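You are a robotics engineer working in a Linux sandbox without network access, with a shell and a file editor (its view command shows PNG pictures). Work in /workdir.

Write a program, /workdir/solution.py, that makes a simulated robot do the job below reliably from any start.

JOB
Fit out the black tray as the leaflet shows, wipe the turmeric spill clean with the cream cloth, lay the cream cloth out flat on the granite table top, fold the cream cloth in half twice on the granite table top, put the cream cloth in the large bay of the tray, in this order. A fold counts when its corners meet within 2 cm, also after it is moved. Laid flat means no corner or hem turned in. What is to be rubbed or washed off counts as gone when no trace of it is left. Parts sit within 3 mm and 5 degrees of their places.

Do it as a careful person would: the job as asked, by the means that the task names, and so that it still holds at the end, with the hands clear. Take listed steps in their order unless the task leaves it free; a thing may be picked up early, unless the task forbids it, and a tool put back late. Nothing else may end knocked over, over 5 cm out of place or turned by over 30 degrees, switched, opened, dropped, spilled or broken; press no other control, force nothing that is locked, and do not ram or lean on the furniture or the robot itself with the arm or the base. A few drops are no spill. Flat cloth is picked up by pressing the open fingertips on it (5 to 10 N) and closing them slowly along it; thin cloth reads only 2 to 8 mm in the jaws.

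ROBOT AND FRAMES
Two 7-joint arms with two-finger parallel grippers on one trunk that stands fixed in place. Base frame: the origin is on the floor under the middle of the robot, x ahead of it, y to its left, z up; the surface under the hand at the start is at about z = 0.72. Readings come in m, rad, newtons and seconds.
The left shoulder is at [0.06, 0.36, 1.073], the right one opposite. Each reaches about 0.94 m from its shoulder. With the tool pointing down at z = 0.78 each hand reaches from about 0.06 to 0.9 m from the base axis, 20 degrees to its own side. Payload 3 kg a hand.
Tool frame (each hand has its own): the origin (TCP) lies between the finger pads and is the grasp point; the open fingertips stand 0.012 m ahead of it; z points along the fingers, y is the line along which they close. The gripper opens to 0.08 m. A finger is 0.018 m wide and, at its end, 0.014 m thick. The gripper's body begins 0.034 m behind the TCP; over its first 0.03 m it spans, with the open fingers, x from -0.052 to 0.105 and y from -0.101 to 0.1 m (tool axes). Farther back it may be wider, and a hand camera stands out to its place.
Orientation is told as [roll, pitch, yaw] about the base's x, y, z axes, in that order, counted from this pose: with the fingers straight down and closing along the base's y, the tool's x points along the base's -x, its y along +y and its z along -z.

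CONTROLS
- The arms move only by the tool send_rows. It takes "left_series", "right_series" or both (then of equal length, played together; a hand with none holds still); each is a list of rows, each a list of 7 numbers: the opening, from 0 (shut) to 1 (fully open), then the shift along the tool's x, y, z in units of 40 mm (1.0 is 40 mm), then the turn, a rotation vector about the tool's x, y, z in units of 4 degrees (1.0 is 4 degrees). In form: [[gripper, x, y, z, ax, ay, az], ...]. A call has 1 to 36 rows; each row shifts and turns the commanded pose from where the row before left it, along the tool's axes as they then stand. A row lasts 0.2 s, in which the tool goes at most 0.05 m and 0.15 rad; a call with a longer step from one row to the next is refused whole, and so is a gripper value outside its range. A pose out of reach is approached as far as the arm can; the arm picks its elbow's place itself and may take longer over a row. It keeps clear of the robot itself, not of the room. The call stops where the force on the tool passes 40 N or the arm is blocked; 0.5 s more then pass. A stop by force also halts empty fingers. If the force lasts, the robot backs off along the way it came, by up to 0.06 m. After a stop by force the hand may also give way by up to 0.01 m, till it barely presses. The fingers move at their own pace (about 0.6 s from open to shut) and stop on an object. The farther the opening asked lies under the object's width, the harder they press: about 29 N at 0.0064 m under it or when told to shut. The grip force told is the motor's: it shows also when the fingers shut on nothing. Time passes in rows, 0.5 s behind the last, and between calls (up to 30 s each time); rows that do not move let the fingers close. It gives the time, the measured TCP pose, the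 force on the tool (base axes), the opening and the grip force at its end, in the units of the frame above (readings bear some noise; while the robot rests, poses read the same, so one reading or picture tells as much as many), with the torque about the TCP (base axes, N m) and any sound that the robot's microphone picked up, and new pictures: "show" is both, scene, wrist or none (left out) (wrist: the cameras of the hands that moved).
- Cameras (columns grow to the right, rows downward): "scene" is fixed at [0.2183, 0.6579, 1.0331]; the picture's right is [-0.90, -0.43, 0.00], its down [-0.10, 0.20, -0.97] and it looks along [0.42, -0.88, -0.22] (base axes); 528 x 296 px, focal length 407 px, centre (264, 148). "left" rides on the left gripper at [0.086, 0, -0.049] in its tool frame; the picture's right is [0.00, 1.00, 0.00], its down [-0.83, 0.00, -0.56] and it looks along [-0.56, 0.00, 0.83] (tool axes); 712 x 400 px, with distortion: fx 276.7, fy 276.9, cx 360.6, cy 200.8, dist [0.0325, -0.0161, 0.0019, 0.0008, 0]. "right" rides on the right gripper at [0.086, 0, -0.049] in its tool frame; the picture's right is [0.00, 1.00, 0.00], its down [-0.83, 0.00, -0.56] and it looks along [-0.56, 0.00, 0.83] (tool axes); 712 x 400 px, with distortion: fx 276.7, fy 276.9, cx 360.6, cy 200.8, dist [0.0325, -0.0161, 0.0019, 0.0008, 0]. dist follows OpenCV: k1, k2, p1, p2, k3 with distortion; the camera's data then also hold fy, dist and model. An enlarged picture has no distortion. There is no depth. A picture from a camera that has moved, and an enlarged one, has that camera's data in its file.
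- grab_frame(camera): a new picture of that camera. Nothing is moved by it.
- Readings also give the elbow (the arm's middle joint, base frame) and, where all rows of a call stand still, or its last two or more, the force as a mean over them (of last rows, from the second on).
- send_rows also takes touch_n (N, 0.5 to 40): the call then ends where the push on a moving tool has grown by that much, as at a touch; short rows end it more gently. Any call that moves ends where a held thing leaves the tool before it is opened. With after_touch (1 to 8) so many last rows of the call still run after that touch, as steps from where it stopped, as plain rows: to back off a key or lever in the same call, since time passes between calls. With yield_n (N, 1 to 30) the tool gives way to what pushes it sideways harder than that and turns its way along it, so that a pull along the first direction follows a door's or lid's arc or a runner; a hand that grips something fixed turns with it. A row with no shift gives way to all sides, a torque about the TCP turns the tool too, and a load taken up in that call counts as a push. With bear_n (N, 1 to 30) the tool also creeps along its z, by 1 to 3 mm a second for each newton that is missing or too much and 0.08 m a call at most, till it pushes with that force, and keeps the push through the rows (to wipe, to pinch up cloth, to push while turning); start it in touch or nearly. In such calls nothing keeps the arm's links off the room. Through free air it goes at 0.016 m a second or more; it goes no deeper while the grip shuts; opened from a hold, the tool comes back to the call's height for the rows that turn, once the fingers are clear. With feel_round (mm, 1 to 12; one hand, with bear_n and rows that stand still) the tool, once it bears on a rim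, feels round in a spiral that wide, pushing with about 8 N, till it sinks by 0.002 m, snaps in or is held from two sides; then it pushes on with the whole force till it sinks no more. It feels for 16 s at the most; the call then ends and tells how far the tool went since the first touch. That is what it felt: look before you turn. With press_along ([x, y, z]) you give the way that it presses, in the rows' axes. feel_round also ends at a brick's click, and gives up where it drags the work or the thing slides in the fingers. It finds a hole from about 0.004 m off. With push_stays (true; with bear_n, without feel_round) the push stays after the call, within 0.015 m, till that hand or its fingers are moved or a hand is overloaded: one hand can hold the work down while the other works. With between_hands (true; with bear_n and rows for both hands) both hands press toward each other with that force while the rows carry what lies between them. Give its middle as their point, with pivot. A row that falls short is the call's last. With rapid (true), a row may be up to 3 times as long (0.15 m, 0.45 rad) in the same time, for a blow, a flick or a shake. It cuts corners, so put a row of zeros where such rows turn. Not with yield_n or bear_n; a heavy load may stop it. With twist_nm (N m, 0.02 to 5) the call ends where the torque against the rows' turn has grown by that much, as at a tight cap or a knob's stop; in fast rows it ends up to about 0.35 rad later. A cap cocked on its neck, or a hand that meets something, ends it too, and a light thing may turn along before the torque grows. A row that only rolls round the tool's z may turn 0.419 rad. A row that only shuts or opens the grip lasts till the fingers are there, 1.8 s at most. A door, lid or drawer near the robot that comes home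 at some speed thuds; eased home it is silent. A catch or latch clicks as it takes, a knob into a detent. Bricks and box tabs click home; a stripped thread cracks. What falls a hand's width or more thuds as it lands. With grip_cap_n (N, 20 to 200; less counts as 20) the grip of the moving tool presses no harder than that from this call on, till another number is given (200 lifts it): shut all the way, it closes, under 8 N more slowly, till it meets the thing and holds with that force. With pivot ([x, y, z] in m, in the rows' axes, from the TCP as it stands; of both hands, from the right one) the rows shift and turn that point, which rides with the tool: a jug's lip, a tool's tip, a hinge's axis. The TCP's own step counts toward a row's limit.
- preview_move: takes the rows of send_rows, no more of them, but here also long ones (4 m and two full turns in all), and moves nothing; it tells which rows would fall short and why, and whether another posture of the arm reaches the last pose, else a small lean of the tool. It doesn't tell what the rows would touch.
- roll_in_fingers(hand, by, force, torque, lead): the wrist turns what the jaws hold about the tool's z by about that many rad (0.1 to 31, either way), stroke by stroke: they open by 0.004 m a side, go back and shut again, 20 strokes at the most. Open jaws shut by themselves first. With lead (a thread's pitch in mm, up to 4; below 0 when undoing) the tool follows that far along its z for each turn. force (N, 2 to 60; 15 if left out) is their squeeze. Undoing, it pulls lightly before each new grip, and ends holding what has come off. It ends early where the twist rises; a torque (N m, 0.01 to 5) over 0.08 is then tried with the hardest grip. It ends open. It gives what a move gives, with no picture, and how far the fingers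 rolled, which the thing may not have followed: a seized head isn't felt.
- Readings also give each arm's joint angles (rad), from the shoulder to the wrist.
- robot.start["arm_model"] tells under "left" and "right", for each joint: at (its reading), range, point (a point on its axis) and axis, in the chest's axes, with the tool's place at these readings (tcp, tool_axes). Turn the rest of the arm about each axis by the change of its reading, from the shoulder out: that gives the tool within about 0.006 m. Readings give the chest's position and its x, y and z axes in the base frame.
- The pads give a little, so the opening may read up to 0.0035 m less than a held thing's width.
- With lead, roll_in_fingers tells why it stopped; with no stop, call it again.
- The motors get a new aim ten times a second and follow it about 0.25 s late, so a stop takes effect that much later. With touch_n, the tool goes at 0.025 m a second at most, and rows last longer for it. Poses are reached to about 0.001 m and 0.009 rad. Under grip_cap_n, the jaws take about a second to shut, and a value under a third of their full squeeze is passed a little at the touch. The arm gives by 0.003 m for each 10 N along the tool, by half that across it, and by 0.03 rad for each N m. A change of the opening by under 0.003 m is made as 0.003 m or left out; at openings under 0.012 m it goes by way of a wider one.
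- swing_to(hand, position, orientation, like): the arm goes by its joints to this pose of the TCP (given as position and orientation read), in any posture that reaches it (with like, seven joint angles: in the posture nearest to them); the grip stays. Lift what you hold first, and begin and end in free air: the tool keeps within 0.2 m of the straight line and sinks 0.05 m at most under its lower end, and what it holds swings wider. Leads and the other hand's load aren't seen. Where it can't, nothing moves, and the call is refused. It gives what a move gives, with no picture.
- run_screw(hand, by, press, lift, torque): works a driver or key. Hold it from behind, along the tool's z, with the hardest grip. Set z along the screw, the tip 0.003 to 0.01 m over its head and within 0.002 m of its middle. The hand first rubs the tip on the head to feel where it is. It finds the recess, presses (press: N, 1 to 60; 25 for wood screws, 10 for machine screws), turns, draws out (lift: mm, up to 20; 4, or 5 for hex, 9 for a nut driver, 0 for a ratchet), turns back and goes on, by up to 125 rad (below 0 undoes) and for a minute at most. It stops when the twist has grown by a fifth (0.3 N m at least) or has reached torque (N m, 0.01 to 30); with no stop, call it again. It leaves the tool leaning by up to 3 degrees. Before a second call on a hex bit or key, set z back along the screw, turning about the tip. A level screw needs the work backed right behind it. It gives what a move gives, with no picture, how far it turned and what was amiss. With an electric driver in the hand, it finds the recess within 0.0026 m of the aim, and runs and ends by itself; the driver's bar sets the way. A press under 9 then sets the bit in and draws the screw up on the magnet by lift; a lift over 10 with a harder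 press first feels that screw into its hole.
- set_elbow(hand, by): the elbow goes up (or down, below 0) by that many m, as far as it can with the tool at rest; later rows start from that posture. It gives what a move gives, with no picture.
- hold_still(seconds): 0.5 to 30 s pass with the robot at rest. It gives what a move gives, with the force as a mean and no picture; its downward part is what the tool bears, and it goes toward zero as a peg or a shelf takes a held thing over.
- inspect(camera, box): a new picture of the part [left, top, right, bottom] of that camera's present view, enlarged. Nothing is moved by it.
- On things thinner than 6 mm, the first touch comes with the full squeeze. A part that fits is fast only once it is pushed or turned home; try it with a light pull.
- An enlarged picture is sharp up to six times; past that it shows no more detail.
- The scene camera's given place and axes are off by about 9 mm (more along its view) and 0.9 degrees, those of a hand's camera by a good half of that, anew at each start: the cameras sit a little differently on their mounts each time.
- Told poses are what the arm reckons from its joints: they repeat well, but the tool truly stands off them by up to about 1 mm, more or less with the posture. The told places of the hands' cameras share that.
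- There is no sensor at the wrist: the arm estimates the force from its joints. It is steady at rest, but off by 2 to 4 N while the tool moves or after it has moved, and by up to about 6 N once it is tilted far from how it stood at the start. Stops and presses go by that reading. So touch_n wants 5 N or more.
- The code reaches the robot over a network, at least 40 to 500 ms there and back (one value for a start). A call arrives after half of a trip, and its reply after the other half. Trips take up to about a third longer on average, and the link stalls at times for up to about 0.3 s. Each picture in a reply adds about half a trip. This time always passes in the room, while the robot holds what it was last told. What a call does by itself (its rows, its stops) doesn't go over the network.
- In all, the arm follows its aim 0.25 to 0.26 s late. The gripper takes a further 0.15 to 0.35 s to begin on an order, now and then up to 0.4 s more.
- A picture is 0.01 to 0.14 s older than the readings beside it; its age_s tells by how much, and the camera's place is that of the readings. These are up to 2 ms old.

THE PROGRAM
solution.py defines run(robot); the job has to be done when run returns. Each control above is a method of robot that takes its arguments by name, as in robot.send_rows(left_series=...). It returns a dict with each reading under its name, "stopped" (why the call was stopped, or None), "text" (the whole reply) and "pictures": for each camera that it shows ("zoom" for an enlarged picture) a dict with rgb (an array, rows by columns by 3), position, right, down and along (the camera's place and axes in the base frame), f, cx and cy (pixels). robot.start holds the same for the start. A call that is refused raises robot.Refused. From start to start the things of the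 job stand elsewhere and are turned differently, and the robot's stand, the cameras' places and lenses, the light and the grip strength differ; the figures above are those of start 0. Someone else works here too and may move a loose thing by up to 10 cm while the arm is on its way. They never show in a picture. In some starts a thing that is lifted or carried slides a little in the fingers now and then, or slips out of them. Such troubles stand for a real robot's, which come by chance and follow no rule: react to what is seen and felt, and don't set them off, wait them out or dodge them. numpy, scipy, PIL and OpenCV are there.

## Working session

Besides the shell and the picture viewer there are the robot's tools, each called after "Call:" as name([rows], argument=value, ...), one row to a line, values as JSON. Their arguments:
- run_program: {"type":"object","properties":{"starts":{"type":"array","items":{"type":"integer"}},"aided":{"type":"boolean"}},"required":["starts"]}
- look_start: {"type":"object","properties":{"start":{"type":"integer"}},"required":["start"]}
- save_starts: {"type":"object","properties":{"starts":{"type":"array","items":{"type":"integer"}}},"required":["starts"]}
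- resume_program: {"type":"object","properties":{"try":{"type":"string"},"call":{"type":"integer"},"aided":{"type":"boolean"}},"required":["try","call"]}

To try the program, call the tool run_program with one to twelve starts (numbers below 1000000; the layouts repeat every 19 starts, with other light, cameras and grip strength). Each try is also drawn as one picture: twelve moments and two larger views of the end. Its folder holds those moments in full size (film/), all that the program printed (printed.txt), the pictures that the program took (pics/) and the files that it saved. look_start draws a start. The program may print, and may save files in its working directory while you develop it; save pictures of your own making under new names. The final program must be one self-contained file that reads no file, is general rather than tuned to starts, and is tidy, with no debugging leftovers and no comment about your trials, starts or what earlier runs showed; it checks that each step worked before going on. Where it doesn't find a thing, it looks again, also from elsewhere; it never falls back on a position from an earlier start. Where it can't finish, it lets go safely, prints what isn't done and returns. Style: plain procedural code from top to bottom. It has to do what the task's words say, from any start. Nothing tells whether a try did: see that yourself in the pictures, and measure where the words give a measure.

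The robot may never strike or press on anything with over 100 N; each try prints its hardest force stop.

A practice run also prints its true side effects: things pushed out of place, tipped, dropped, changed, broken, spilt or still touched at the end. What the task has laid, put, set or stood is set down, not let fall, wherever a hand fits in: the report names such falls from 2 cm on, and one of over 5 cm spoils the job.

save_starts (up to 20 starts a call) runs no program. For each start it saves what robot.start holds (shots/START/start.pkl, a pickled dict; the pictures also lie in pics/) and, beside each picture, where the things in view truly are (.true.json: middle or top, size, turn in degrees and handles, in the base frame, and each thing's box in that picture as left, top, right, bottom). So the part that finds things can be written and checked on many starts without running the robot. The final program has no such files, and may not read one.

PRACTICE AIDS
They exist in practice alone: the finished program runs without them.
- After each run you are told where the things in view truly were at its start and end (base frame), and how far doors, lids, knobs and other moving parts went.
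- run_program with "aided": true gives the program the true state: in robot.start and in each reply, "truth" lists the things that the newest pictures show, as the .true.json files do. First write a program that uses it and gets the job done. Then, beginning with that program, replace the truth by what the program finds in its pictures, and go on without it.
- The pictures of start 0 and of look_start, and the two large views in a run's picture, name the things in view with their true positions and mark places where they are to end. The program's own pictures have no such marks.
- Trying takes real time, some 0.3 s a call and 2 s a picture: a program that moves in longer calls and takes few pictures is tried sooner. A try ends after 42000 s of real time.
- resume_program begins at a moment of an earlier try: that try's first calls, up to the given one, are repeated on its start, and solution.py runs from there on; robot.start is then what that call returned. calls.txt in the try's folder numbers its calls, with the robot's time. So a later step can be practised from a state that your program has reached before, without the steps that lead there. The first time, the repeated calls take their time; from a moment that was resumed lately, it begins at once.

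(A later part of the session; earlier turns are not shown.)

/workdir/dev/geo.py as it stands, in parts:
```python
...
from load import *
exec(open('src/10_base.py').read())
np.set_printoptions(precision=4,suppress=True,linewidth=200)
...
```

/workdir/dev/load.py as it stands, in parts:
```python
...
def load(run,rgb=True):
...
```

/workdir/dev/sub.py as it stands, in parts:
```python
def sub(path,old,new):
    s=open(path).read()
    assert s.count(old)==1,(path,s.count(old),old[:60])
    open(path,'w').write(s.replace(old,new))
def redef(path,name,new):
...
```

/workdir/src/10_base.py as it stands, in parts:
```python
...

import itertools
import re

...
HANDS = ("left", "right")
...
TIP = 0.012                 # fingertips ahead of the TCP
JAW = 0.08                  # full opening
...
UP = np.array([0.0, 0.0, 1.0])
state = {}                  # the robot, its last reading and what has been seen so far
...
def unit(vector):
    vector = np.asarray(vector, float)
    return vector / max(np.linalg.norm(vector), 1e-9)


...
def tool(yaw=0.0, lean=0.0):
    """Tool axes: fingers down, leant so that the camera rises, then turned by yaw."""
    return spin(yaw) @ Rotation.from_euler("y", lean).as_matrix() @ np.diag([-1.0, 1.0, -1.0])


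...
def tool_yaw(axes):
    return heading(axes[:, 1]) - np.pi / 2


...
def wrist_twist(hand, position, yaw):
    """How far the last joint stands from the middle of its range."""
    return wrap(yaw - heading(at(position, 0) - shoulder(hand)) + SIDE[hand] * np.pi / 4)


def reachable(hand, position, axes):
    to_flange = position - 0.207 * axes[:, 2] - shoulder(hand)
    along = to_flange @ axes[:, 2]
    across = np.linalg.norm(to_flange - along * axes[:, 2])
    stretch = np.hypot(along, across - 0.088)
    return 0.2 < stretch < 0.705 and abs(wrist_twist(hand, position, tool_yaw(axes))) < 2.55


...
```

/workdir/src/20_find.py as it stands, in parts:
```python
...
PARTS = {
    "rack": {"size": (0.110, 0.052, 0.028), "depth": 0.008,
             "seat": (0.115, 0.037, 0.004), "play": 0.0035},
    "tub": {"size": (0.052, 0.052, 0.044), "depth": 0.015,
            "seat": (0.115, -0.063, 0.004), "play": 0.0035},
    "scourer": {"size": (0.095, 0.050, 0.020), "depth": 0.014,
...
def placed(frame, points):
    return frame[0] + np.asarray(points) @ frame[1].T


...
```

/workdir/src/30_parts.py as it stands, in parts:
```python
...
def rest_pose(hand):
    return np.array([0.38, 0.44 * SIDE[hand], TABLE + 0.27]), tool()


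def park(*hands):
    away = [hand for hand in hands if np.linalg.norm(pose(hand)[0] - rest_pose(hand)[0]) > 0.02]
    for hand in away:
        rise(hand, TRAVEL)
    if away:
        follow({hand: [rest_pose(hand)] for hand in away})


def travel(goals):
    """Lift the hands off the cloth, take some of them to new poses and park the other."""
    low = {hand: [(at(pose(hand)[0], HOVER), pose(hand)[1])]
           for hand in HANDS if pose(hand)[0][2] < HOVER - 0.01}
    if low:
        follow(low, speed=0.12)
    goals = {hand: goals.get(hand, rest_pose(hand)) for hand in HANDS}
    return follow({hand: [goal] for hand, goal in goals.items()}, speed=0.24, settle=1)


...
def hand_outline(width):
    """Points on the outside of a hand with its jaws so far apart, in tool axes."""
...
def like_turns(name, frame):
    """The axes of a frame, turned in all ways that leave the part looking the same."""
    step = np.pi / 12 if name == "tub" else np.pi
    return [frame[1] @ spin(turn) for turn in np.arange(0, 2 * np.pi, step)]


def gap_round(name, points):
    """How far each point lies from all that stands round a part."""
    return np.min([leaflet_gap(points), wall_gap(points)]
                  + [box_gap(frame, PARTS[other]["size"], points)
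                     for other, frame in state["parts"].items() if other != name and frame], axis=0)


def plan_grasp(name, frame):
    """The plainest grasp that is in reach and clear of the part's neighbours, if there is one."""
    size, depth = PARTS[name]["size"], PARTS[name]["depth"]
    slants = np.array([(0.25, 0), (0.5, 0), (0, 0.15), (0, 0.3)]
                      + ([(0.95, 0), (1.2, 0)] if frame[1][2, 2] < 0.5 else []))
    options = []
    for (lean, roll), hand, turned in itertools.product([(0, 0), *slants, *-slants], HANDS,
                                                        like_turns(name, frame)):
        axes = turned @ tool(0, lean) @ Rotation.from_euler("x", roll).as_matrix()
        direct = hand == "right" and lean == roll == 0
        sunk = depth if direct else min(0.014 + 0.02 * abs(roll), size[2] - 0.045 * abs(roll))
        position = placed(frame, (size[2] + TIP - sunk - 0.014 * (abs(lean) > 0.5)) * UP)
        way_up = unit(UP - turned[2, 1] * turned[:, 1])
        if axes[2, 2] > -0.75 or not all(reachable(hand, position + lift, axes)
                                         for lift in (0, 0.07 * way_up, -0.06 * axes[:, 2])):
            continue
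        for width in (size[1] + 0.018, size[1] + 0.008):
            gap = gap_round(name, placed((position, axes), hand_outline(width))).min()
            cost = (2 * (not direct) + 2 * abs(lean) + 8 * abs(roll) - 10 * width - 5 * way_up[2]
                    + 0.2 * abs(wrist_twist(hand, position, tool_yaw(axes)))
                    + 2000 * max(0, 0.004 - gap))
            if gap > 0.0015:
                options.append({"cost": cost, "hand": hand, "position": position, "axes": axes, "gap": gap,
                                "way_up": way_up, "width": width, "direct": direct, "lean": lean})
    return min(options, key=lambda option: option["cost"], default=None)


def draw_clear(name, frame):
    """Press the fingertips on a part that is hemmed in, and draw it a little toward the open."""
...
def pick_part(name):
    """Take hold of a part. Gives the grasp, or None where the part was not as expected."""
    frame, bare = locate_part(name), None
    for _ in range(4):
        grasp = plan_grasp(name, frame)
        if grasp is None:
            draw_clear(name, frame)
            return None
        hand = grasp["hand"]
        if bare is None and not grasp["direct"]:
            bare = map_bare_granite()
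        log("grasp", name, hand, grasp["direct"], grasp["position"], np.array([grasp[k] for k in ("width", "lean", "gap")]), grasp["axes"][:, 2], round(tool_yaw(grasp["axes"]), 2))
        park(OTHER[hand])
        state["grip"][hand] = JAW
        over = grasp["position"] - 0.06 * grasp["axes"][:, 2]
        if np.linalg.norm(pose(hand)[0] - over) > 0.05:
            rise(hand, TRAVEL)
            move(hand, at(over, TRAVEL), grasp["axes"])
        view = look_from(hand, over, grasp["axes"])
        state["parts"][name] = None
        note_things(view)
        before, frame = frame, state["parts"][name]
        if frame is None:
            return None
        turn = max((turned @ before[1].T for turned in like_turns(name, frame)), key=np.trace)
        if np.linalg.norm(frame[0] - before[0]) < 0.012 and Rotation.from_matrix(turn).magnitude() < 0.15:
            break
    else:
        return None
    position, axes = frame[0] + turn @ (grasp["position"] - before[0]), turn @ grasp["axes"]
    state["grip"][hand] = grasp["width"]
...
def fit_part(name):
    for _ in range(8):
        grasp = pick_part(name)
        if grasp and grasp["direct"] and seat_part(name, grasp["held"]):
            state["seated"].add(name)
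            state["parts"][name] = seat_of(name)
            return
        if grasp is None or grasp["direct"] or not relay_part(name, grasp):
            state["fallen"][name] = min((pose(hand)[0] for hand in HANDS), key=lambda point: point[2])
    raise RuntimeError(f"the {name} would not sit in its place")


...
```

```bash
cd /workdir; cat > dev/jt.py <<'EOF'
import pickle,sys,numpy as np,glob
def calls(d):
    f=open(d+'/calls.pkl','rb'); out=[]
    while True:
        try: out.append(pickle.load(f))
        except EOFError: return out
np.set_printoptions(precision=2,suppress=True,linewidth=200)
if len(sys.argv)>2:
    c=calls(sys.argv[1]); h=sys.argv[2]
    print([j['range'] for j in c[0][2]['arm_model'][h]['joints']] if 'joints' in c[0][2]['arm_model'][h] else c[0][2]['arm_model'][h])
    for i in range(int(sys.argv[3]),int(sys.argv[4])):
        r=c[i][2]
        if h+'_joint angles' in r: print(i,np.array(r[h+'_joint angles']),np.array(r[h+'_position']),np.array(r[h+'_orientation']),[l[:260] for l in r['text'].split('\n') if 'reach' in l])
else:
    for d in sorted(glob.glob('runs/%s_*'%sys.argv[1])):
        c=calls(d)
        for h in ('left','right'):
            J=np.array([r[h+'_joint angles'] for _,_,r in c if h+'_joint angles' in r])
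            print(d[-3:],h[0],J.min(0),J.max(0),sum(h+' hand out of reach' in r.get('text','') for _,_,r in c))
EOF
python3 dev/jt.py runs/088_start420 right 138 166; python3 dev/jt.py 083
```

```text
{'at': [0.34366, -0.12043, 0.09634, 2.40698, 0.01588, 0.85451, 0.43075], 'range': [[-2.86234, 2.86234], [-1.72788, 1.72788], [-2.86234, 2.86234], [0.10472, 3.03687], [-2.86234, 2.86234], [-0.57596, 3.12414], [-3.64774, 2.07694]], 'point': [[0.06, -0.36, 0.0], [0.06, -0.36, 0.0], [0.0242, -0.3728, 0.3137], [0.0983, -0.3379, 0.3236], [0.4104, -0.1936, 0.1337], [0.4104, -0.1936, 0.1337], [0.4904, -0.157, 0.0267]], 'axis': [[0.0, 0.0, 1.0], [-0.337, 0.9415, 0.0], [-0.1132, -0.0405, 0.9927], [-0.4253, 0.905, -0.0116], [0.6859, 0.314, -0.6565], [-0.4159, 0.9094, 0.0005], [-0.0001, 0.0005, -1.0]], 'slides': [False, False, False, False, False, False, False], 'tcp': [0.4904, -0.1569, -0.0733], 'tool_axes': [[-1.0, 0.0019, 0.0001], [0.0019, 1.0, 0.0005], [-0.0001, 0.0005, -1.0]]}
138 [-2.12 -0.64  2.28  2.36  0.99  0.57 -0.65] [ 0.54 -0.34  0.79] [-0.    0.01  0.  ] []
139 [-2.06 -0.67  2.27  2.3   0.96  0.61 -0.54] [ 0.56 -0.3   0.79] [-0.01  0.01  0.  ] []
140 [-2.   -0.61  2.19  2.33  0.9   0.65 -0.5 ] [ 0.56 -0.3   0.82] [-0.    0.01  0.  ] []
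141 [-1.91 -0.55  2.08  2.35  0.81  0.68 -0.45] [ 0.56 -0.3   0.85] [-0.    0.01  0.  ] []
142 [-2.02 -0.45  2.22  2.38  0.3   0.55 -1.62] [ 0.56 -0.3   0.85] [0.  0.2 1.6] []
144 [-1.93 -0.38  2.11  2.38  0.23  0.61 -1.58] [ 0.56 -0.3   0.88] [0.  0.2 1.6] []
145 [-0.55 -0.64  1.26  2.29  0.7   1.26  0.34] [0.36 0.   1.04] [0.  0.1 0. ] []
147 [-2.33 -0.9   2.17  1.66  0.56  1.7  -0.4 ] [ 0.58 -0.33  0.88] [0.02 0.71 0.03] []
148 [-2.38 -1.02  2.26  1.66  0.64  1.58 -0.41] [ 0.58 -0.33  0.8 ] [0.01 0.7  0.03] []
150 [-2.28 -0.99  2.25  1.83  0.64  1.47 -0.38] [ 0.54 -0.33  0.78] [-0.07  0.69 -0.03] []
151 [-2.3  -1.04  2.28  1.8   0.67  1.44 -0.39] [ 0.54 -0.33  0.75] [-0.07  0.69 -0.03] []
152 [-2.31 -1.05  2.28  1.79  0.67  1.45 -0.38] [ 0.54 -0.33  0.75] [-0.07  0.7  -0.04] []
153 [-2.31 -1.05  2.28  1.79  0.67  1.45 -0.38] [ 0.54 -0.33  0.75] [-0.07  0.7  -0.04] []
154 [-1.99 -0.71  2.28  2.38  2.26  0.35 -1.68] [ 0.54 -0.33  0.79] [ 0.   -0.5   0.01] []
155 [-1.98 -0.69  2.27  2.39  2.23  0.34 -1.67] [ 0.54 -0.33  0.79] [ 0.   -0.5   0.01] []
156 [-1.94 -0.73  2.88  1.93  2.3  -0.34 -1.34] [ 0.48 -0.01  0.79] [-0.  -0.5 -0. ] []
157 [-1.89 -0.81  2.83  1.91  2.29 -0.28 -1.28] [ 0.48 -0.01  0.76] [-0.   -0.5   0.01] []
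158 [-1.9  -0.81  2.83  1.91  2.29 -0.28 -1.28] [ 0.48 -0.01  0.76] [ 0.01 -0.5  -0.01] []
159 [-1.89 -0.81  2.83  1.92  2.29 -0.28 -1.27] [ 0.48 -0.01  0.76] [ 0.01 -0.5  -0.01] []
160 [-1.89 -0.81  2.83  1.91  2.29 -0.28 -1.27] [ 0.48 -0.01  0.76] [ 0.01 -0.5  -0.01] []
161 [-1.94 -0.73  2.88  1.93  2.31 -0.33 -1.34] [ 0.48 -0.01  0.79] [ 0.01 -0.5  -0.01] []
162 [-1.96 -0.66  2.87  1.92  2.44 -0.38 -1.52] [ 0.48 -0.01  0.82] [ 0.  -0.5 -0. ] []
163 [-2.06 -0.62  2.87  1.9   2.81 -0.31 -2.22] [ 0.48 -0.01  0.82] [-0.01 -0.43  0.26] ['right hand out of reach, approached as far as the arm can: row 3 (row 3: joint 3, 5 at its end (1 is at the shoulder); short by 0.001 m and 0.07 rad)']
165 [-2.06 -0.61  2.88  1.92  2.8  -0.29 -2.25] [ 0.47 -0.01  0.82] [-0.02 -0.43  0.31] ['right hand out of reach, approached as far as the arm can: row 1 (row 1: joint 3, 5 at its end (1 is at the shoulder); short by 0.002 m and 0.07 rad)']
430 l [-1.18 -0.67 -0.58  1.14 -2.19 -0.07 -2.33] [1.05 1.21 0.76 3.02 0.62 1.69 1.11] 0
430 r [-0.58 -0.61 -0.41  1.27 -0.93 -0.04 -2.32] [1.   1.1  1.03 3.02 0.4  1.51 0.88] 0
431 l [-1.13 -0.84 -0.87  0.98 -0.7  -0.3  -2.31] [1.37 1.3  0.72 3.02 0.7  1.85 0.91] 0
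431 r [-0.48 -0.62 -0.37  1.01 -0.95 -0.01 -2.31] [0.9  1.23 1.04 3.02 0.39 1.5  0.87] 0
432 l [-0.57 -0.61  0.1   1.7  -0.05  0.53 -2.34] [0.14 0.38 0.79 3.02 0.42 1.5  0.25] 0
432 r [-2.34 -0.92  0.08  1.3  -0.86  0.53 -2.32] [0.19 1.15 2.44 3.02 0.75 1.51 0.41] 0
433 l [-1.18 -0.69 -0.62  1.24 -2.02 -0.01 -2.33] [1.09 1.19 0.78 3.02 0.62 1.7  1.04] 0
433 r [-0.64 -0.63 -0.24  0.9  -0.93  0.03 -2.33] [0.83 1.39 1.12 3.02 0.46 1.51 1.33] 1
434 l [-1.31 -0.93 -1.01  1.06 -1.14 -0.38 -2.32] [1.51 1.31 0.77 3.02 0.9  1.93 1.15] 0
434 r [-0.46 -0.61 -0.33  0.9  -0.82  0.03 -2.31] [0.91 1.12 1.01 3.02 0.37 1.5  1.  ] 0
435 l [-1.27 -0.61 -0.31  1.3  -2.06  0.12 -2.3 ] [0.86 1.23 0.93 3.02 0.47 1.64 1.06] 0
435 r [-0.97 -0.77 -0.01  1.16 -1.43  0.24 -2.32] [0.63 1.26 0.92 3.02 0.6  1.51 1.05] 0
436 l [-1.1  -0.77 -0.78  1.14 -0.75 -0.3  -2.31] [1.28 1.18 0.73 3.01 0.71 1.74 0.93] 0
436 r [-0.48 -0.63 -0.45  0.96 -0.77 -0.02 -2.33] [0.93 1.28 1.03 3.02 0.4  1.51 1.25] 0
437 l [-1.16 -0.66 -0.54  1.3  -2.02  0.12 -2.3 ] [1.02 1.06 0.87 3.03 0.7  1.51 1.  ] 0
437 r [-0.8  -0.63 -0.45  1.07 -0.92 -0.05 -2.33] [1.01 1.21 0.93 3.01 0.43 1.51 0.67] 0
438 l [-1.19 -0.64 -0.48  1.24 -1.94  0.11 -2.32] [0.97 1.13 0.94 3.02 0.62 1.58 1.02] 0
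438 r [-0.76 -0.63 -0.11  0.98 -1.18  0.14 -2.33] [0.78 1.26 0.99 3.02 0.41 1.51 0.95] 0
443 l [-1.23 -0.62 -0.38  1.23 -1.9   0.16 -2.33] [0.9  1.14 0.98 3.02 0.56 1.57 1.05] 0
443 r [-0.83 -0.69 -0.31  0.95 -1.77 -0.01 -2.32] [0.87 1.36 1.08 3.02 0.47 1.51 2.08] 0
445 l [-1.17 -0.72 -0.69  1.24 -2.07  0.02 -2.33] [1.17 1.21 0.74 3.02 0.66 1.72 0.95] 0
445 r [-2.48 -1.15  0.08  0.98 -0.89  0.07 -2.32] [0.66 1.33 2.72 3.02 1.16 1.59 0.87] 1
447 l [-1.32 -0.95 -1.01  1.04 -1.14 -0.36 -2.32] [1.51 1.31 0.73 3.02 0.93 1.94 1.16] 0
447 r [-0.46 -0.61 -0.32  0.93 -1.02  0.04 -2.33] [0.92 1.26 1.01 3.02 0.39 1.51 1.  ] 0
```

```bash
cd /workdir; cat > /tmp/e2.py <<'EOF'
import sys; sys.path.insert(0,'dev')
from sub import *
f='src/30_parts.py'
sub('src/10_base.py','import itertools\n','import contextlib\nimport itertools\n')
sub(f,'''def travel(goals):''','''def unwind():
    """Swing an arm whose shoulder has wound itself up back into its first posture."""
    robot = state["robot"]
    for hand in HANDS:
        if abs(state["reading"][hand + "_joint angles"][2]) > 1.7:
            park(hand)
            with contextlib.suppress(robot.Refused):
                state["reading"] = robot.swing_to(
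                    hand=hand, position=rest_pose(hand)[0].tolist(), orientation=[0.0, 0.0, 0.0],
                    like=robot.start[hand + "_joint angles"])


def travel(goals):''')
sub(f,'''    for _ in range(8):
        grasp = pick_part(name)''','''    for _ in range(8):
        unwind()
        grasp = pick_part(name)''')
sub('src/40_see.py','''    state["grip"][hand] = JAW
    travel({hand: (position, axes)})''','''    unwind()
    state["grip"][hand] = JAW
    travel({hand: (position, axes)})''')
sub('src/60_fold.py','''    for _ in range(4):
        tray = state["tray"]
''','''    for _ in range(4):
        unwind()
        tray = state["tray"]
''')
redef(f,'plan_grasp','''
def plan_grasp(name, frame):
    """The plainest grasp that is in reach and clear of the part's neighbours, if there is one."""
    size, depth = PARTS[name]["size"], PARTS[name]["depth"]
    slants = np.array([(0.25, 0), (0.5, 0), (0, 0.15), (0, min(0.3, 10 * size[2]))]
                      + ([(0.95, 0), (1.2, 0)] if lies_on_side(frame) else []))
    best, least = None, np.inf
    for (lean, roll), hand, turned in itertools.product([(0, 0), *slants, *-slants], HANDS,
                                                        like_turns(name, frame)):
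        axes = turned @ tool(0, lean) @ Rotation.from_euler("x", roll).as_matrix()
        direct = hand == "right" and lean == roll == 0
        sunk = depth if direct else min(0.014 + 0.02 * abs(roll), size[2] - 0.045 * abs(roll))
        position = placed(frame, (size[2] + TIP - sunk - 0.014 * (abs(lean) > 0.5)) * UP)
        way_up = unit(UP - turned[2, 1] * turned[:, 1])
        if axes[2, 2] > -0.75 or not all(reachable(hand, position + lift, axes)
                                         for lift in (0, 0.07 * way_up, -0.06 * axes[:, 2])):
            continue
        gap = np.inf
        for width in (size[1] + 0.008, size[1] + 0.018):
            gap = min(gap, gap_round(name, placed((position, axes), hand_outline(width))).min())
            cost = (2 * (not direct) + 2 * abs(lean) + 8 * abs(roll) - 10 * width - 5 * way_up[2]
                    + 0.2 * abs(wrist_twist(hand, position, tool_yaw(axes)))
                    + 2000 * max(0, 0.004 - gap))
            if gap > 0.0015 and cost < least:
                least, best = cost, {"hand": hand, "position": position, "axes": axes, "lean": lean,
                                     "way_up": way_up, "width": width, "direct": direct}
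    return best
''')
sub(f,'''def gap_round(name, points):''','''def lies_on_side(frame):
    return frame[1][2, 2] < 0.5


def gap_round(name, points):''')
sub(f,'''("width", "lean", "gap")''','''("width", "lean")''')
sub(f,'''        before, frame = frame, state["parts"][name]
''','''        before, frame = frame, frame if lies_on_side(frame) else state["parts"][name]
''')
EOF
python3 /tmp/e2.py; dev/build.sh dev/drop.py; python3 dev/undef.py
```

```text
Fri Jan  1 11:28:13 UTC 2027
unused set()
```

Call:
run_program(starts=[420,423,430,424,426,427], aided=true)

```text
start 420: the program ran to its end; ended at 177 s after 123 calls; force stops 0; side effects: none; picture: runs/089_start420/film.png
truly, at the start (base frame, m): yellow rack middle [0.761, 0.063, 0.734], turned 108.0 degrees; white soap tub middle [0.686, 0.175, 0.742], turned -104.0 degrees; green scourer middle [0.632, -0.002, 0.73], turned -79.0 degrees; cream cloth middle [0.642, 0.349, 0.725], its own corners [[0.645, 0.381, 0.724], [0.47, 0.236, 0.724], [0.566, 0.363, 0.722], [0.818, 0.461, 0.721]], 57% lying open; turmeric spill middle [0.59, 0.05, 0.72], turned -90.0 degrees; granite table top top [0.65, 0.05, 0.72], turned -90.0 degrees; large bay of the tray top [0.602, -0.285, 0.724], turned -90.0 degrees; black tray middle [0.645, -0.285, 0.733], turned -90.0 degrees
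truly, at the end (base frame, m): yellow rack middle [0.514, -0.252, 0.738], turned -90.0 degrees; white soap tub middle [0.686, 0.175, 0.742], turned -104.0 degrees; green scourer middle [0.632, -0.002, 0.73], turned -79.0 degrees; cream cloth middle [0.642, 0.349, 0.725], its own corners [[0.645, 0.381, 0.724], [0.47, 0.236, 0.724], [0.566, 0.363, 0.722], [0.818, 0.461, 0.721]], 57% lying open; turmeric spill middle [0.59, 0.05, 0.72], turned -90.0 degrees; granite table top top [0.65, 0.05, 0.72], turned -90.0 degrees; large bay of the tray top [0.602, -0.285, 0.724], turned -90.0 degrees; black tray middle [0.645, -0.285, 0.733], turned -90.0 degrees
rack the tray was not found

start 423: the program ran to its end; ended at 250 s after 148 calls; force stops 0; side effects: none; picture: runs/089_start423/film.png
truly, at the start (base frame, m): yellow rack middle [0.586, -0.119, 0.734], turned 1.0 degrees; white soap tub middle [0.559, 0.0, 0.742], turned -94.0 degrees; green scourer middle [0.778, -0.011, 0.73], turned -40.0 degrees; cream cloth middle [0.642, 0.249, 0.725], its own corners [[0.645, 0.281, 0.724], [0.47, 0.136, 0.724], [0.566, 0.263, 0.722], [0.818, 0.361, 0.721]], 57% lying open; turmeric spill middle [0.59, -0.05, 0.72], turned -90.0 degrees; granite table top top [0.65, -0.05, 0.72], turned -90.0 degrees; large bay of the tray top [0.602, -0.385, 0.724], turned -90.0 degrees; black tray middle [0.645, -0.385, 0.733], turned -90.0 degrees; leaflet middle [0.96, -0.007, 0.853], turned -93.0 degrees
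truly, at the end (base frame, m): yellow rack middle [0.762, -0.348, 0.738], turned 90.0 degrees; white soap tub middle [0.763, -0.448, 0.746], turned -20.0 degrees; green scourer middle [0.763, -0.347, 0.762], turned 90.0 degrees; cream cloth middle [0.642, 0.249, 0.725], its own corners [[0.645, 0.281, 0.724], [0.47, 0.136, 0.724], [0.566, 0.263, 0.722], [0.818, 0.361, 0.721]], 57% lying open; turmeric spill middle [0.59, -0.05, 0.72], turned -90.0 degrees; granite table top top [0.65, -0.05, 0.72], turned -90.0 degrees; large bay of the tray top [0.605, -0.385, 0.724], turned -90.0 degrees; black tray middle [0.647, -0.385, 0.733], turned -90.0 degrees

start 430: the program ran to its end; ended at 335 s after 156 calls; force stops 0; side effects: none; picture: runs/089_start430/film.png
truly, at the start (base frame, m): yellow rack middle [0.523, 0.012, 0.734], turned 83.0 degrees; white soap tub middle [0.745, 0.041, 0.742], turned -77.0 degrees; green scourer middle [0.618, -0.127, 0.73], turned 161.0 degrees; cream cloth middle [0.638, 0.311, 0.725], its own corners [[0.637, 0.345, 0.725], [0.47, 0.191, 0.724], [0.562, 0.322, 0.722], [0.81, 0.428, 0.721]], 57% lying open; turmeric spill middle [0.59, -0.05, 0.72], turned -90.0 degrees; granite table top top [0.65, -0.05, 0.72], turned -90.0 degrees; large bay of the tray top [0.602, -0.385, 0.724], turned -90.0 degrees; black tray middle [0.645, -0.385, 0.733], turned -90.0 degrees; leaflet middle [0.892, -0.001, 0.853], turned -91.0 degrees
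truly, at the end (base frame, m): yellow rack middle [0.76, -0.348, 0.738], turned 90.0 degrees; white soap tub middle [0.696, -0.447, 0.756], turned -19.0 degrees; green scourer middle [0.761, -0.347, 0.762], turned -89.0 degrees; cream cloth middle [0.638, 0.311, 0.725], its own corners [[0.637, 0.345, 0.725], [0.47, 0.191, 0.724], [0.562, 0.322, 0.722], [0.81, 0.428, 0.721]], 57% lying open; turmeric spill middle [0.59, -0.05, 0.72], turned -90.0 degrees; granite table top top [0.65, -0.05, 0.72], turned -90.0 degrees; large bay of the tray top [0.603, -0.385, 0.724], turned -90.0 degrees; black tray middle [0.645, -0.385, 0.733], turned -90.0 degrees
tub the tub would not sit in its place

start 424: the program ran to its end; ended at 282 s after 159 calls; force stops 0; side effects: none; picture: runs/089_start424/film.png
truly, at the start (base frame, m): yellow rack middle [0.657, -0.221, 0.734], turned 53.0 degrees; white soap tub middle [0.827, -0.237, 0.742], turned -45.0 degrees; green scourer middle [0.822, -0.022, 0.73], turned 19.0 degrees; cream cloth middle [0.68, 0.24, 0.725], its own corners [[0.683, 0.274, 0.725], [0.503, 0.134, 0.724], [0.606, 0.258, 0.722], [0.862, 0.343, 0.721]], 57% lying open; turmeric spill middle [0.64, -0.1, 0.72], turned -90.0 degrees; granite table top top [0.7, -0.1, 0.72], turned -90.0 degrees; large bay of the tray top [0.652, -0.435, 0.724], turned -90.0 degrees; black tray middle [0.695, -0.435, 0.733], turned -90.0 degrees
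truly, at the end (base frame, m): yellow rack middle [0.812, -0.398, 0.738], turned 90.0 degrees; white soap tub middle [0.813, -0.498, 0.746], turned 8.0 degrees; green scourer middle [0.813, -0.397, 0.762], turned -89.0 degrees; cream cloth middle [0.68, 0.24, 0.725], its own corners [[0.683, 0.274, 0.725], [0.503, 0.134, 0.724], [0.606, 0.258, 0.722], [0.862, 0.343, 0.721]], 57% lying open; turmeric spill middle [0.64, -0.1, 0.72], turned -90.0 degrees; granite table top top [0.7, -0.1, 0.72], turned -90.0 degrees; large bay of the tray top [0.654, -0.435, 0.724], turned -90.0 degrees; black tray middle [0.697, -0.435, 0.733], turned -90.0 degrees

start 426: the program ran to its end; ended at 362 s after 192 calls; force stops 0; side effects: none; picture: runs/089_start426/film.png
truly, at the start (base frame, m): yellow rack middle [0.683, -0.105, 0.734], turned -8.0 degrees; white soap tub middle [0.539, -0.117, 0.742], turned -111.0 degrees; green scourer middle [0.669, 0.026, 0.73], turned -128.0 degrees; cream cloth middle [0.625, 0.265, 0.725], its own corners [[0.62, 0.299, 0.725], [0.47, 0.128, 0.724], [0.548, 0.269, 0.722], [0.784, 0.399, 0.721]], 57% lying open; turmeric spill middle [0.59, -0.05, 0.72], turned -90.0 degrees; granite table top top [0.65, -0.05, 0.72], turned -90.0 degrees; large bay of the tray top [0.602, -0.385, 0.724], turned -90.0 degrees; black tray middle [0.645, -0.385, 0.733], turned -90.0 degrees
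truly, at the end (base frame, m): yellow rack middle [0.762, -0.348, 0.738], turned 90.0 degrees; white soap tub middle [0.561, -0.177, 0.746], turned 178.0 degrees; green scourer middle [0.762, -0.348, 0.762], turned -90.0 degrees; cream cloth middle [0.625, 0.265, 0.725], its own corners [[0.62, 0.299, 0.725], [0.47, 0.128, 0.724], [0.548, 0.269, 0.722], [0.784, 0.399, 0.721]], 57% lying open; turmeric spill middle [0.59, -0.05, 0.72], turned -90.0 degrees; granite table top top [0.65, -0.05, 0.72], turned -90.0 degrees; large bay of the tray top [0.605, -0.385, 0.724], turned -90.0 degrees; black tray middle [0.647, -0.385, 0.733], turned -90.0 degrees; leaflet middle [0.932, -0.126, 0.853], turned -92.0 degrees
tub the tub would not sit in its place

start 427: the program ran to its end; ended at 267 s after 156 calls; force stops 0; side effects: none; picture: runs/089_start427/film.png
truly, at the start (base frame, m): yellow rack middle [0.764, -0.051, 0.734], turned -150.0 degrees; white soap tub middle [0.719, 0.069, 0.742], turned -18.0 degrees; green scourer middle [0.646, -0.054, 0.73], turned 107.0 degrees; cream cloth middle [0.594, 0.332, 0.725], its own corners [[0.589, 0.366, 0.725], [0.445, 0.19, 0.724], [0.517, 0.333, 0.722], [0.747, 0.475, 0.721]], 57% lying open; turmeric spill middle [0.59, 0.0, 0.72], turned -90.0 degrees; granite table top top [0.65, 0.0, 0.72], turned -90.0 degrees; large bay of the tray top [0.602, -0.335, 0.724], turned -90.0 degrees; black tray middle [0.645, -0.335, 0.733], turned -90.0 degrees; leaflet middle [0.952, 0.002, 0.853], turned -91.0 degrees
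truly, at the end (base frame, m): yellow rack middle [0.762, -0.298, 0.738], turned -90.0 degrees; white soap tub middle [0.761, -0.399, 0.746], turned 82.0 degrees; green scourer middle [0.762, -0.297, 0.762], turned 90.0 degrees; cream cloth middle [0.594, 0.332, 0.725], its own corners [[0.589, 0.366, 0.725], [0.445, 0.19, 0.724], [0.517, 0.333, 0.722], [0.747, 0.475, 0.721]], 57% lying open; turmeric spill middle [0.59, 0.0, 0.72], turned -90.0 degrees; granite table top top [0.65, 0.0, 0.72], turned -90.0 degrees; large bay of the tray top [0.604, -0.334, 0.724], turned -90.0 degrees; black tray middle [0.646, -0.335, 0.733], turned -90.0 degrees
```

```bash
cd /workdir; for s in 420 430 426; do echo == $s; grep -E "DROP|RESULT|grasp|draw clear|fallen|seated|standing|swing|^rim|stopped" runs/089_start$s/log.txt | awk '{print} /RESULT.*(would|not)/{exit}' | cut -c1-150 | uniq -c | tail -36; done; grep -h swing runs/089*/log.txt | cut -c1-260
```

```text
== 420
      1 rim [ 0.6459 -0.2864  0.72  ] 0.17 [50. 31.] 99
      1 grasp rack left False [0.7624 0.0631 0.746 ] [0.07 0.  ] [-0. -0. -1.] -1.27
      1 grasp rack right True [ 0.476 -0.014  0.752] [0.07 0.  ] [ 0.  0. -1.] 0.0
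      1 DROP rack [-0.1706  0.0559  0.0758] [-0.1835  0.0618  0.026 ] -88.0 33
      1   fallen rack (array([ 0.4641, -0.2241,  0.7435]), array([-0.5516, -0.0248,  0.8337])) 0.35
      1 grasp rack right True [ 0.4541 -0.2245  0.7585] [0.06 0.  ] [ 0.5516  0.0248 -0.8337] -4.68
      1   fallen rack (array([ 0.4647, -0.2239,  0.745 ]), array([-0.535 ,  0.0163,  0.8447])) 0.36
      1   #56 105.9 swing {'hand': 'right'} R [0.3798, -0.44, 0.9896] [0.002, 0.0, 0.003] F[-0.9, -0.1, -0.9] w0.08 
      1   fallen rack (array([ 0.4646, -0.2241,  0.7434]), array([-0.5502, -0.0135,  0.8349])) 0.32
      1 grasp rack right True [ 0.4547 -0.2243  0.7584] [0.06 0.  ] [ 0.5502  0.0135 -0.8349] -4.68
      1   fallen rack (array([ 0.4646, -0.2239,  0.7454]), array([-0.5431,  0.011 ,  0.8396])) 0.31
      1 rim [ 0.6464 -0.2827  0.72  ] 0.09 [ 0. 33.] 33
      1 rim [ 0.6488 -0.2853  0.72  ] 0.86 [ 1. 45.] 54
      1 rim [ 0.6062 -0.2865  0.72  ] 0.2 [42. 40.] 103
      1 standing 0.03232759788463313
      1   #96 152.7 send_ {'bear_n': 15, 'feel_round': 4} R [0.5143, -0.2527, 0.7583] [0.002, 0.003, 1.573] F[0.2, 0.1, 0.1] w0.0512 stopped in row 4 (right h
      1 RESULT rack the tray was not found
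== 430
      1 rim [ 0.6452 -0.3855  0.72  ] 0.28 [60. 35.] 98
      1 grasp rack right True [0.5249 0.0121 0.752 ] [0.07 0.  ] [-0. -0. -1.] 1.46
      1 DROP rack [-0.0627  0.0369  0.0768] [-0.0911  0.0375  0.018 ] 90.0 0
      1 grasp rack right True [ 0.5556 -0.3475  0.756 ] [0.07 0.  ] [-0.  0. -1.] -4.71
      1 standing -0.0015460831702992506
      1 rim [ 0.6458 -0.3856  0.72  ] 0.56 [58. 33.] 97
      1 seated rack [-0.0002  0.0003 -0.    ] -0.2636208291192307
      1 RESULT rack ok 91.5
      1 grasp tub left False [0.7451 0.0404 0.762 ] [0.07 0.  ] [ 0.  0. -1.] -0.52
      1 grasp tub left False [0.7199 0.112  0.762 ] [0.07 0.  ] [ 0.  0. -1.] -1.05
      1   #67 132.3 send_ {'touch_n': 7} L [0.4729, 0.0174, 0.7623] [0.001, 0.0, 0.002] F[0.2, -0.5, 1.0] w0.0515 stopped in row 8 (left hand): the force on t
      1 grasp tub right True [0.472 0.018 0.761] [0.07 0.  ] [ 0.  0. -1.] 1.57
      1 DROP tub [ 0.086  -0.0623  0.0856] [ 0.0488 -0.0618  0.036 ] -19.0 35
      1   fallen tub (array([ 0.6989, -0.449 ,  0.7626]), array([-0.6066, -0.0531,  0.7932])) 1.18
      1 grasp tub right True [ 0.6874 -0.45    0.7777] [0.07 0.  ] [ 0.6066  0.0531 -0.7932] 0.07
      1   fallen tub None 2.0
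      1   fallen tub (array([ 0.696 , -0.4498,  0.7641]), array([-0.6083, -0.0663,  0.7909])) 1.2
      1 grasp tub right True [ 0.6844 -0.4511  0.7791] [0.07 0.  ] [ 0.6083  0.0663 -0.7909] 0.21
      1   fallen tub None 2.0
      1   fallen tub (array([ 0.6959, -0.4497,  0.7641]), array([-0.6107, -0.0803,  0.7878])) 1.33
      1 grasp tub right True [ 0.6843 -0.4513  0.7791] [0.07 0.  ] [ 0.6107  0.0803 -0.7878] 0.36
      1   fallen tub None 2.0
      1   fallen tub (array([ 0.6957, -0.4496,  0.7639]), array([-0.6139, -0.0844,  0.7849])) 1.52
      1 grasp tub right True [ 0.6841 -0.4512  0.7789] [0.07 0.  ] [ 0.6139  0.0844 -0.7849] 0.25
      1   fallen tub None 2.0
      1   fallen tub (array([ 0.6952, -0.4509,  0.7655]), array([-0.6207, -0.0422,  0.7829])) 0.89
      1 grasp tub right True [ 0.6834 -0.4517  0.7804] [0.07 0.  ] [ 0.6207  0.0422 -0.7829] 0.28
      1   fallen tub None 2.0
      1   fallen tub (array([ 0.6959, -0.4493,  0.7638]), array([-0.613 , -0.0878,  0.7852])) 1.42
      1 grasp tub right True [ 0.6843 -0.451   0.7788] [0.07 0.  ] [ 0.613   0.0878 -0.7852] 0.32
      1   fallen tub None 2.0
      1 RESULT tub the tub would not sit in its place
== 426
      1 rim [ 0.6428 -0.385   0.72  ] 0.14 [56. 38.] 102
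      1 grasp rack right True [ 0.6815 -0.1045  0.752 ] [0.07 0.  ] [-0. -0. -1.] -0.15
      1 DROP rack [0.0097 0.0927 0.0759] [0.0113 0.1233 0.034 ] 52.0 20
      1   fallen rack (array([ 0.6529, -0.2593,  0.7509]), array([-0.0046,  0.3481,  0.9374])) 0.38
      1 grasp rack right True [ 0.6529 -0.2531  0.7678] [0.07 0.  ] [ 0.0046 -0.3481 -0.9374] 0.98
      1   fallen rack (array([ 0.6533, -0.2607,  0.7534]), array([0.0113, 0.3711, 0.9285])) 0.24
      1 standing -0.0008156466532468487
      1 rim [ 0.645  -0.3849  0.72  ] 0.17 [60. 38.] 102
      1 seated rack [-0.0003  0.0007 -0.    ] -0.10135150668088934
      1 RESULT rack ok 85.0
      1 grasp tub right True [ 0.5375 -0.1166  0.761 ] [0.07 0.  ] [ 0.  0. -1.] 1.31
      1 DROP tub [-0.1072  0.0759  0.085 ] [-0.098   0.1705  0.026 ] 178.0 90
      1   fallen tub None 2.0
      1   fallen tub (array([ 0.5496, -0.2021,  0.7383]), array([ 0.0767, -0.9453, -0.317 ])) 1.15
      1 draw clear tub [ 0.5496 -0.2021  0.7723] [0.   0.04 0.  ]
      1   #73 122.9 send_ {'touch_n': 6} R [0.5497, -0.2031, 0.7836] [0.0, 0.002, 0.004] F[0.0, -0.3, -1.0] w0.0 stopped in row 5 (right hand): the force on t
      1   fallen tub (array([ 0.5421, -0.1706,  0.746 ]), array([-0.0195, -0.9498, -0.3123])) 0.65
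      1 draw clear tub [ 0.5421 -0.1706  0.78  ] [0.0153 0.037  0.    ]
      1   fallen tub (array([ 0.5548, -0.125 ,  0.726 ]), array([-0.0825,  0.9856,  0.1475])) 1.71
      1 draw clear tub [ 0.5548 -0.125   0.76  ] [-0.   -0.04  0.  ]
      1   #91 161.8 send_ {'touch_n': 6} R [0.5559, -0.1255, 0.7831] [0.002, -0.005, -0.005] F[0.0, -0.7, 1.4] w0.0 stopped in row 2 (right hand): the force o
      1   fallen tub (array([ 0.5575, -0.1745,  0.7482]), array([-0.0195, -0.9498, -0.3123])) 0.7
      1 draw clear tub [ 0.5575 -0.1745  0.7822] [-0.0153  0.037   0.    ]
      1   fallen tub (array([ 0.54  , -0.127 ,  0.7323]), array([ 0.0373, -0.9767, -0.2116])) 1.39
      1 draw clear tub [ 0.54   -0.127   0.7663] [ 0.0153 -0.037   0.    ]
      1   #109 200.1 send_ {'touch_n': 6} R [0.5408, -0.1277, 0.7833] [-0.002, -0.004, 0.0] F[-0.1, -0.3, 0.1] w0.0 stopped in row 4 (right hand): the force o
      1   fallen tub (array([ 0.5572, -0.1701,  0.7436]), array([-0.0108, -0.9532, -0.3023])) 0.75
      1 draw clear tub [ 0.5572 -0.1701  0.7776] [-0.0153  0.037   0.    ]
      1   #118 219.8 send_ {'touch_n': 6} R [0.5569, -0.1688, 0.7832] [0.002, -0.002, 0.0] F[0.0, 0.2, 0.2] w0.0 stopped in row 5 (right hand): the force on t
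      1   fallen tub (array([ 0.5402, -0.1278,  0.7328]), array([ 0.0387, -0.9794, -0.1983])) 1.26
      1 draw clear tub [ 0.5402 -0.1278  0.7668] [ 0.0153 -0.037   0.    ]
      1   #127 239.5 send_ {'touch_n': 6} R [0.5406, -0.1277, 0.7833] [0.007, 0.0, -0.005] F[0.9, 0.1, 0.5] w0.0 stopped in row 4 (right hand): the force on t
      1 RESULT tub the tub would not sit in its place
  #56 105.9 swing {'hand': 'right'} R [0.3798, -0.44, 0.9896] [0.002, 0.0, 0.003] F[-0.9, -0.1, -0.9] w0.08 
```

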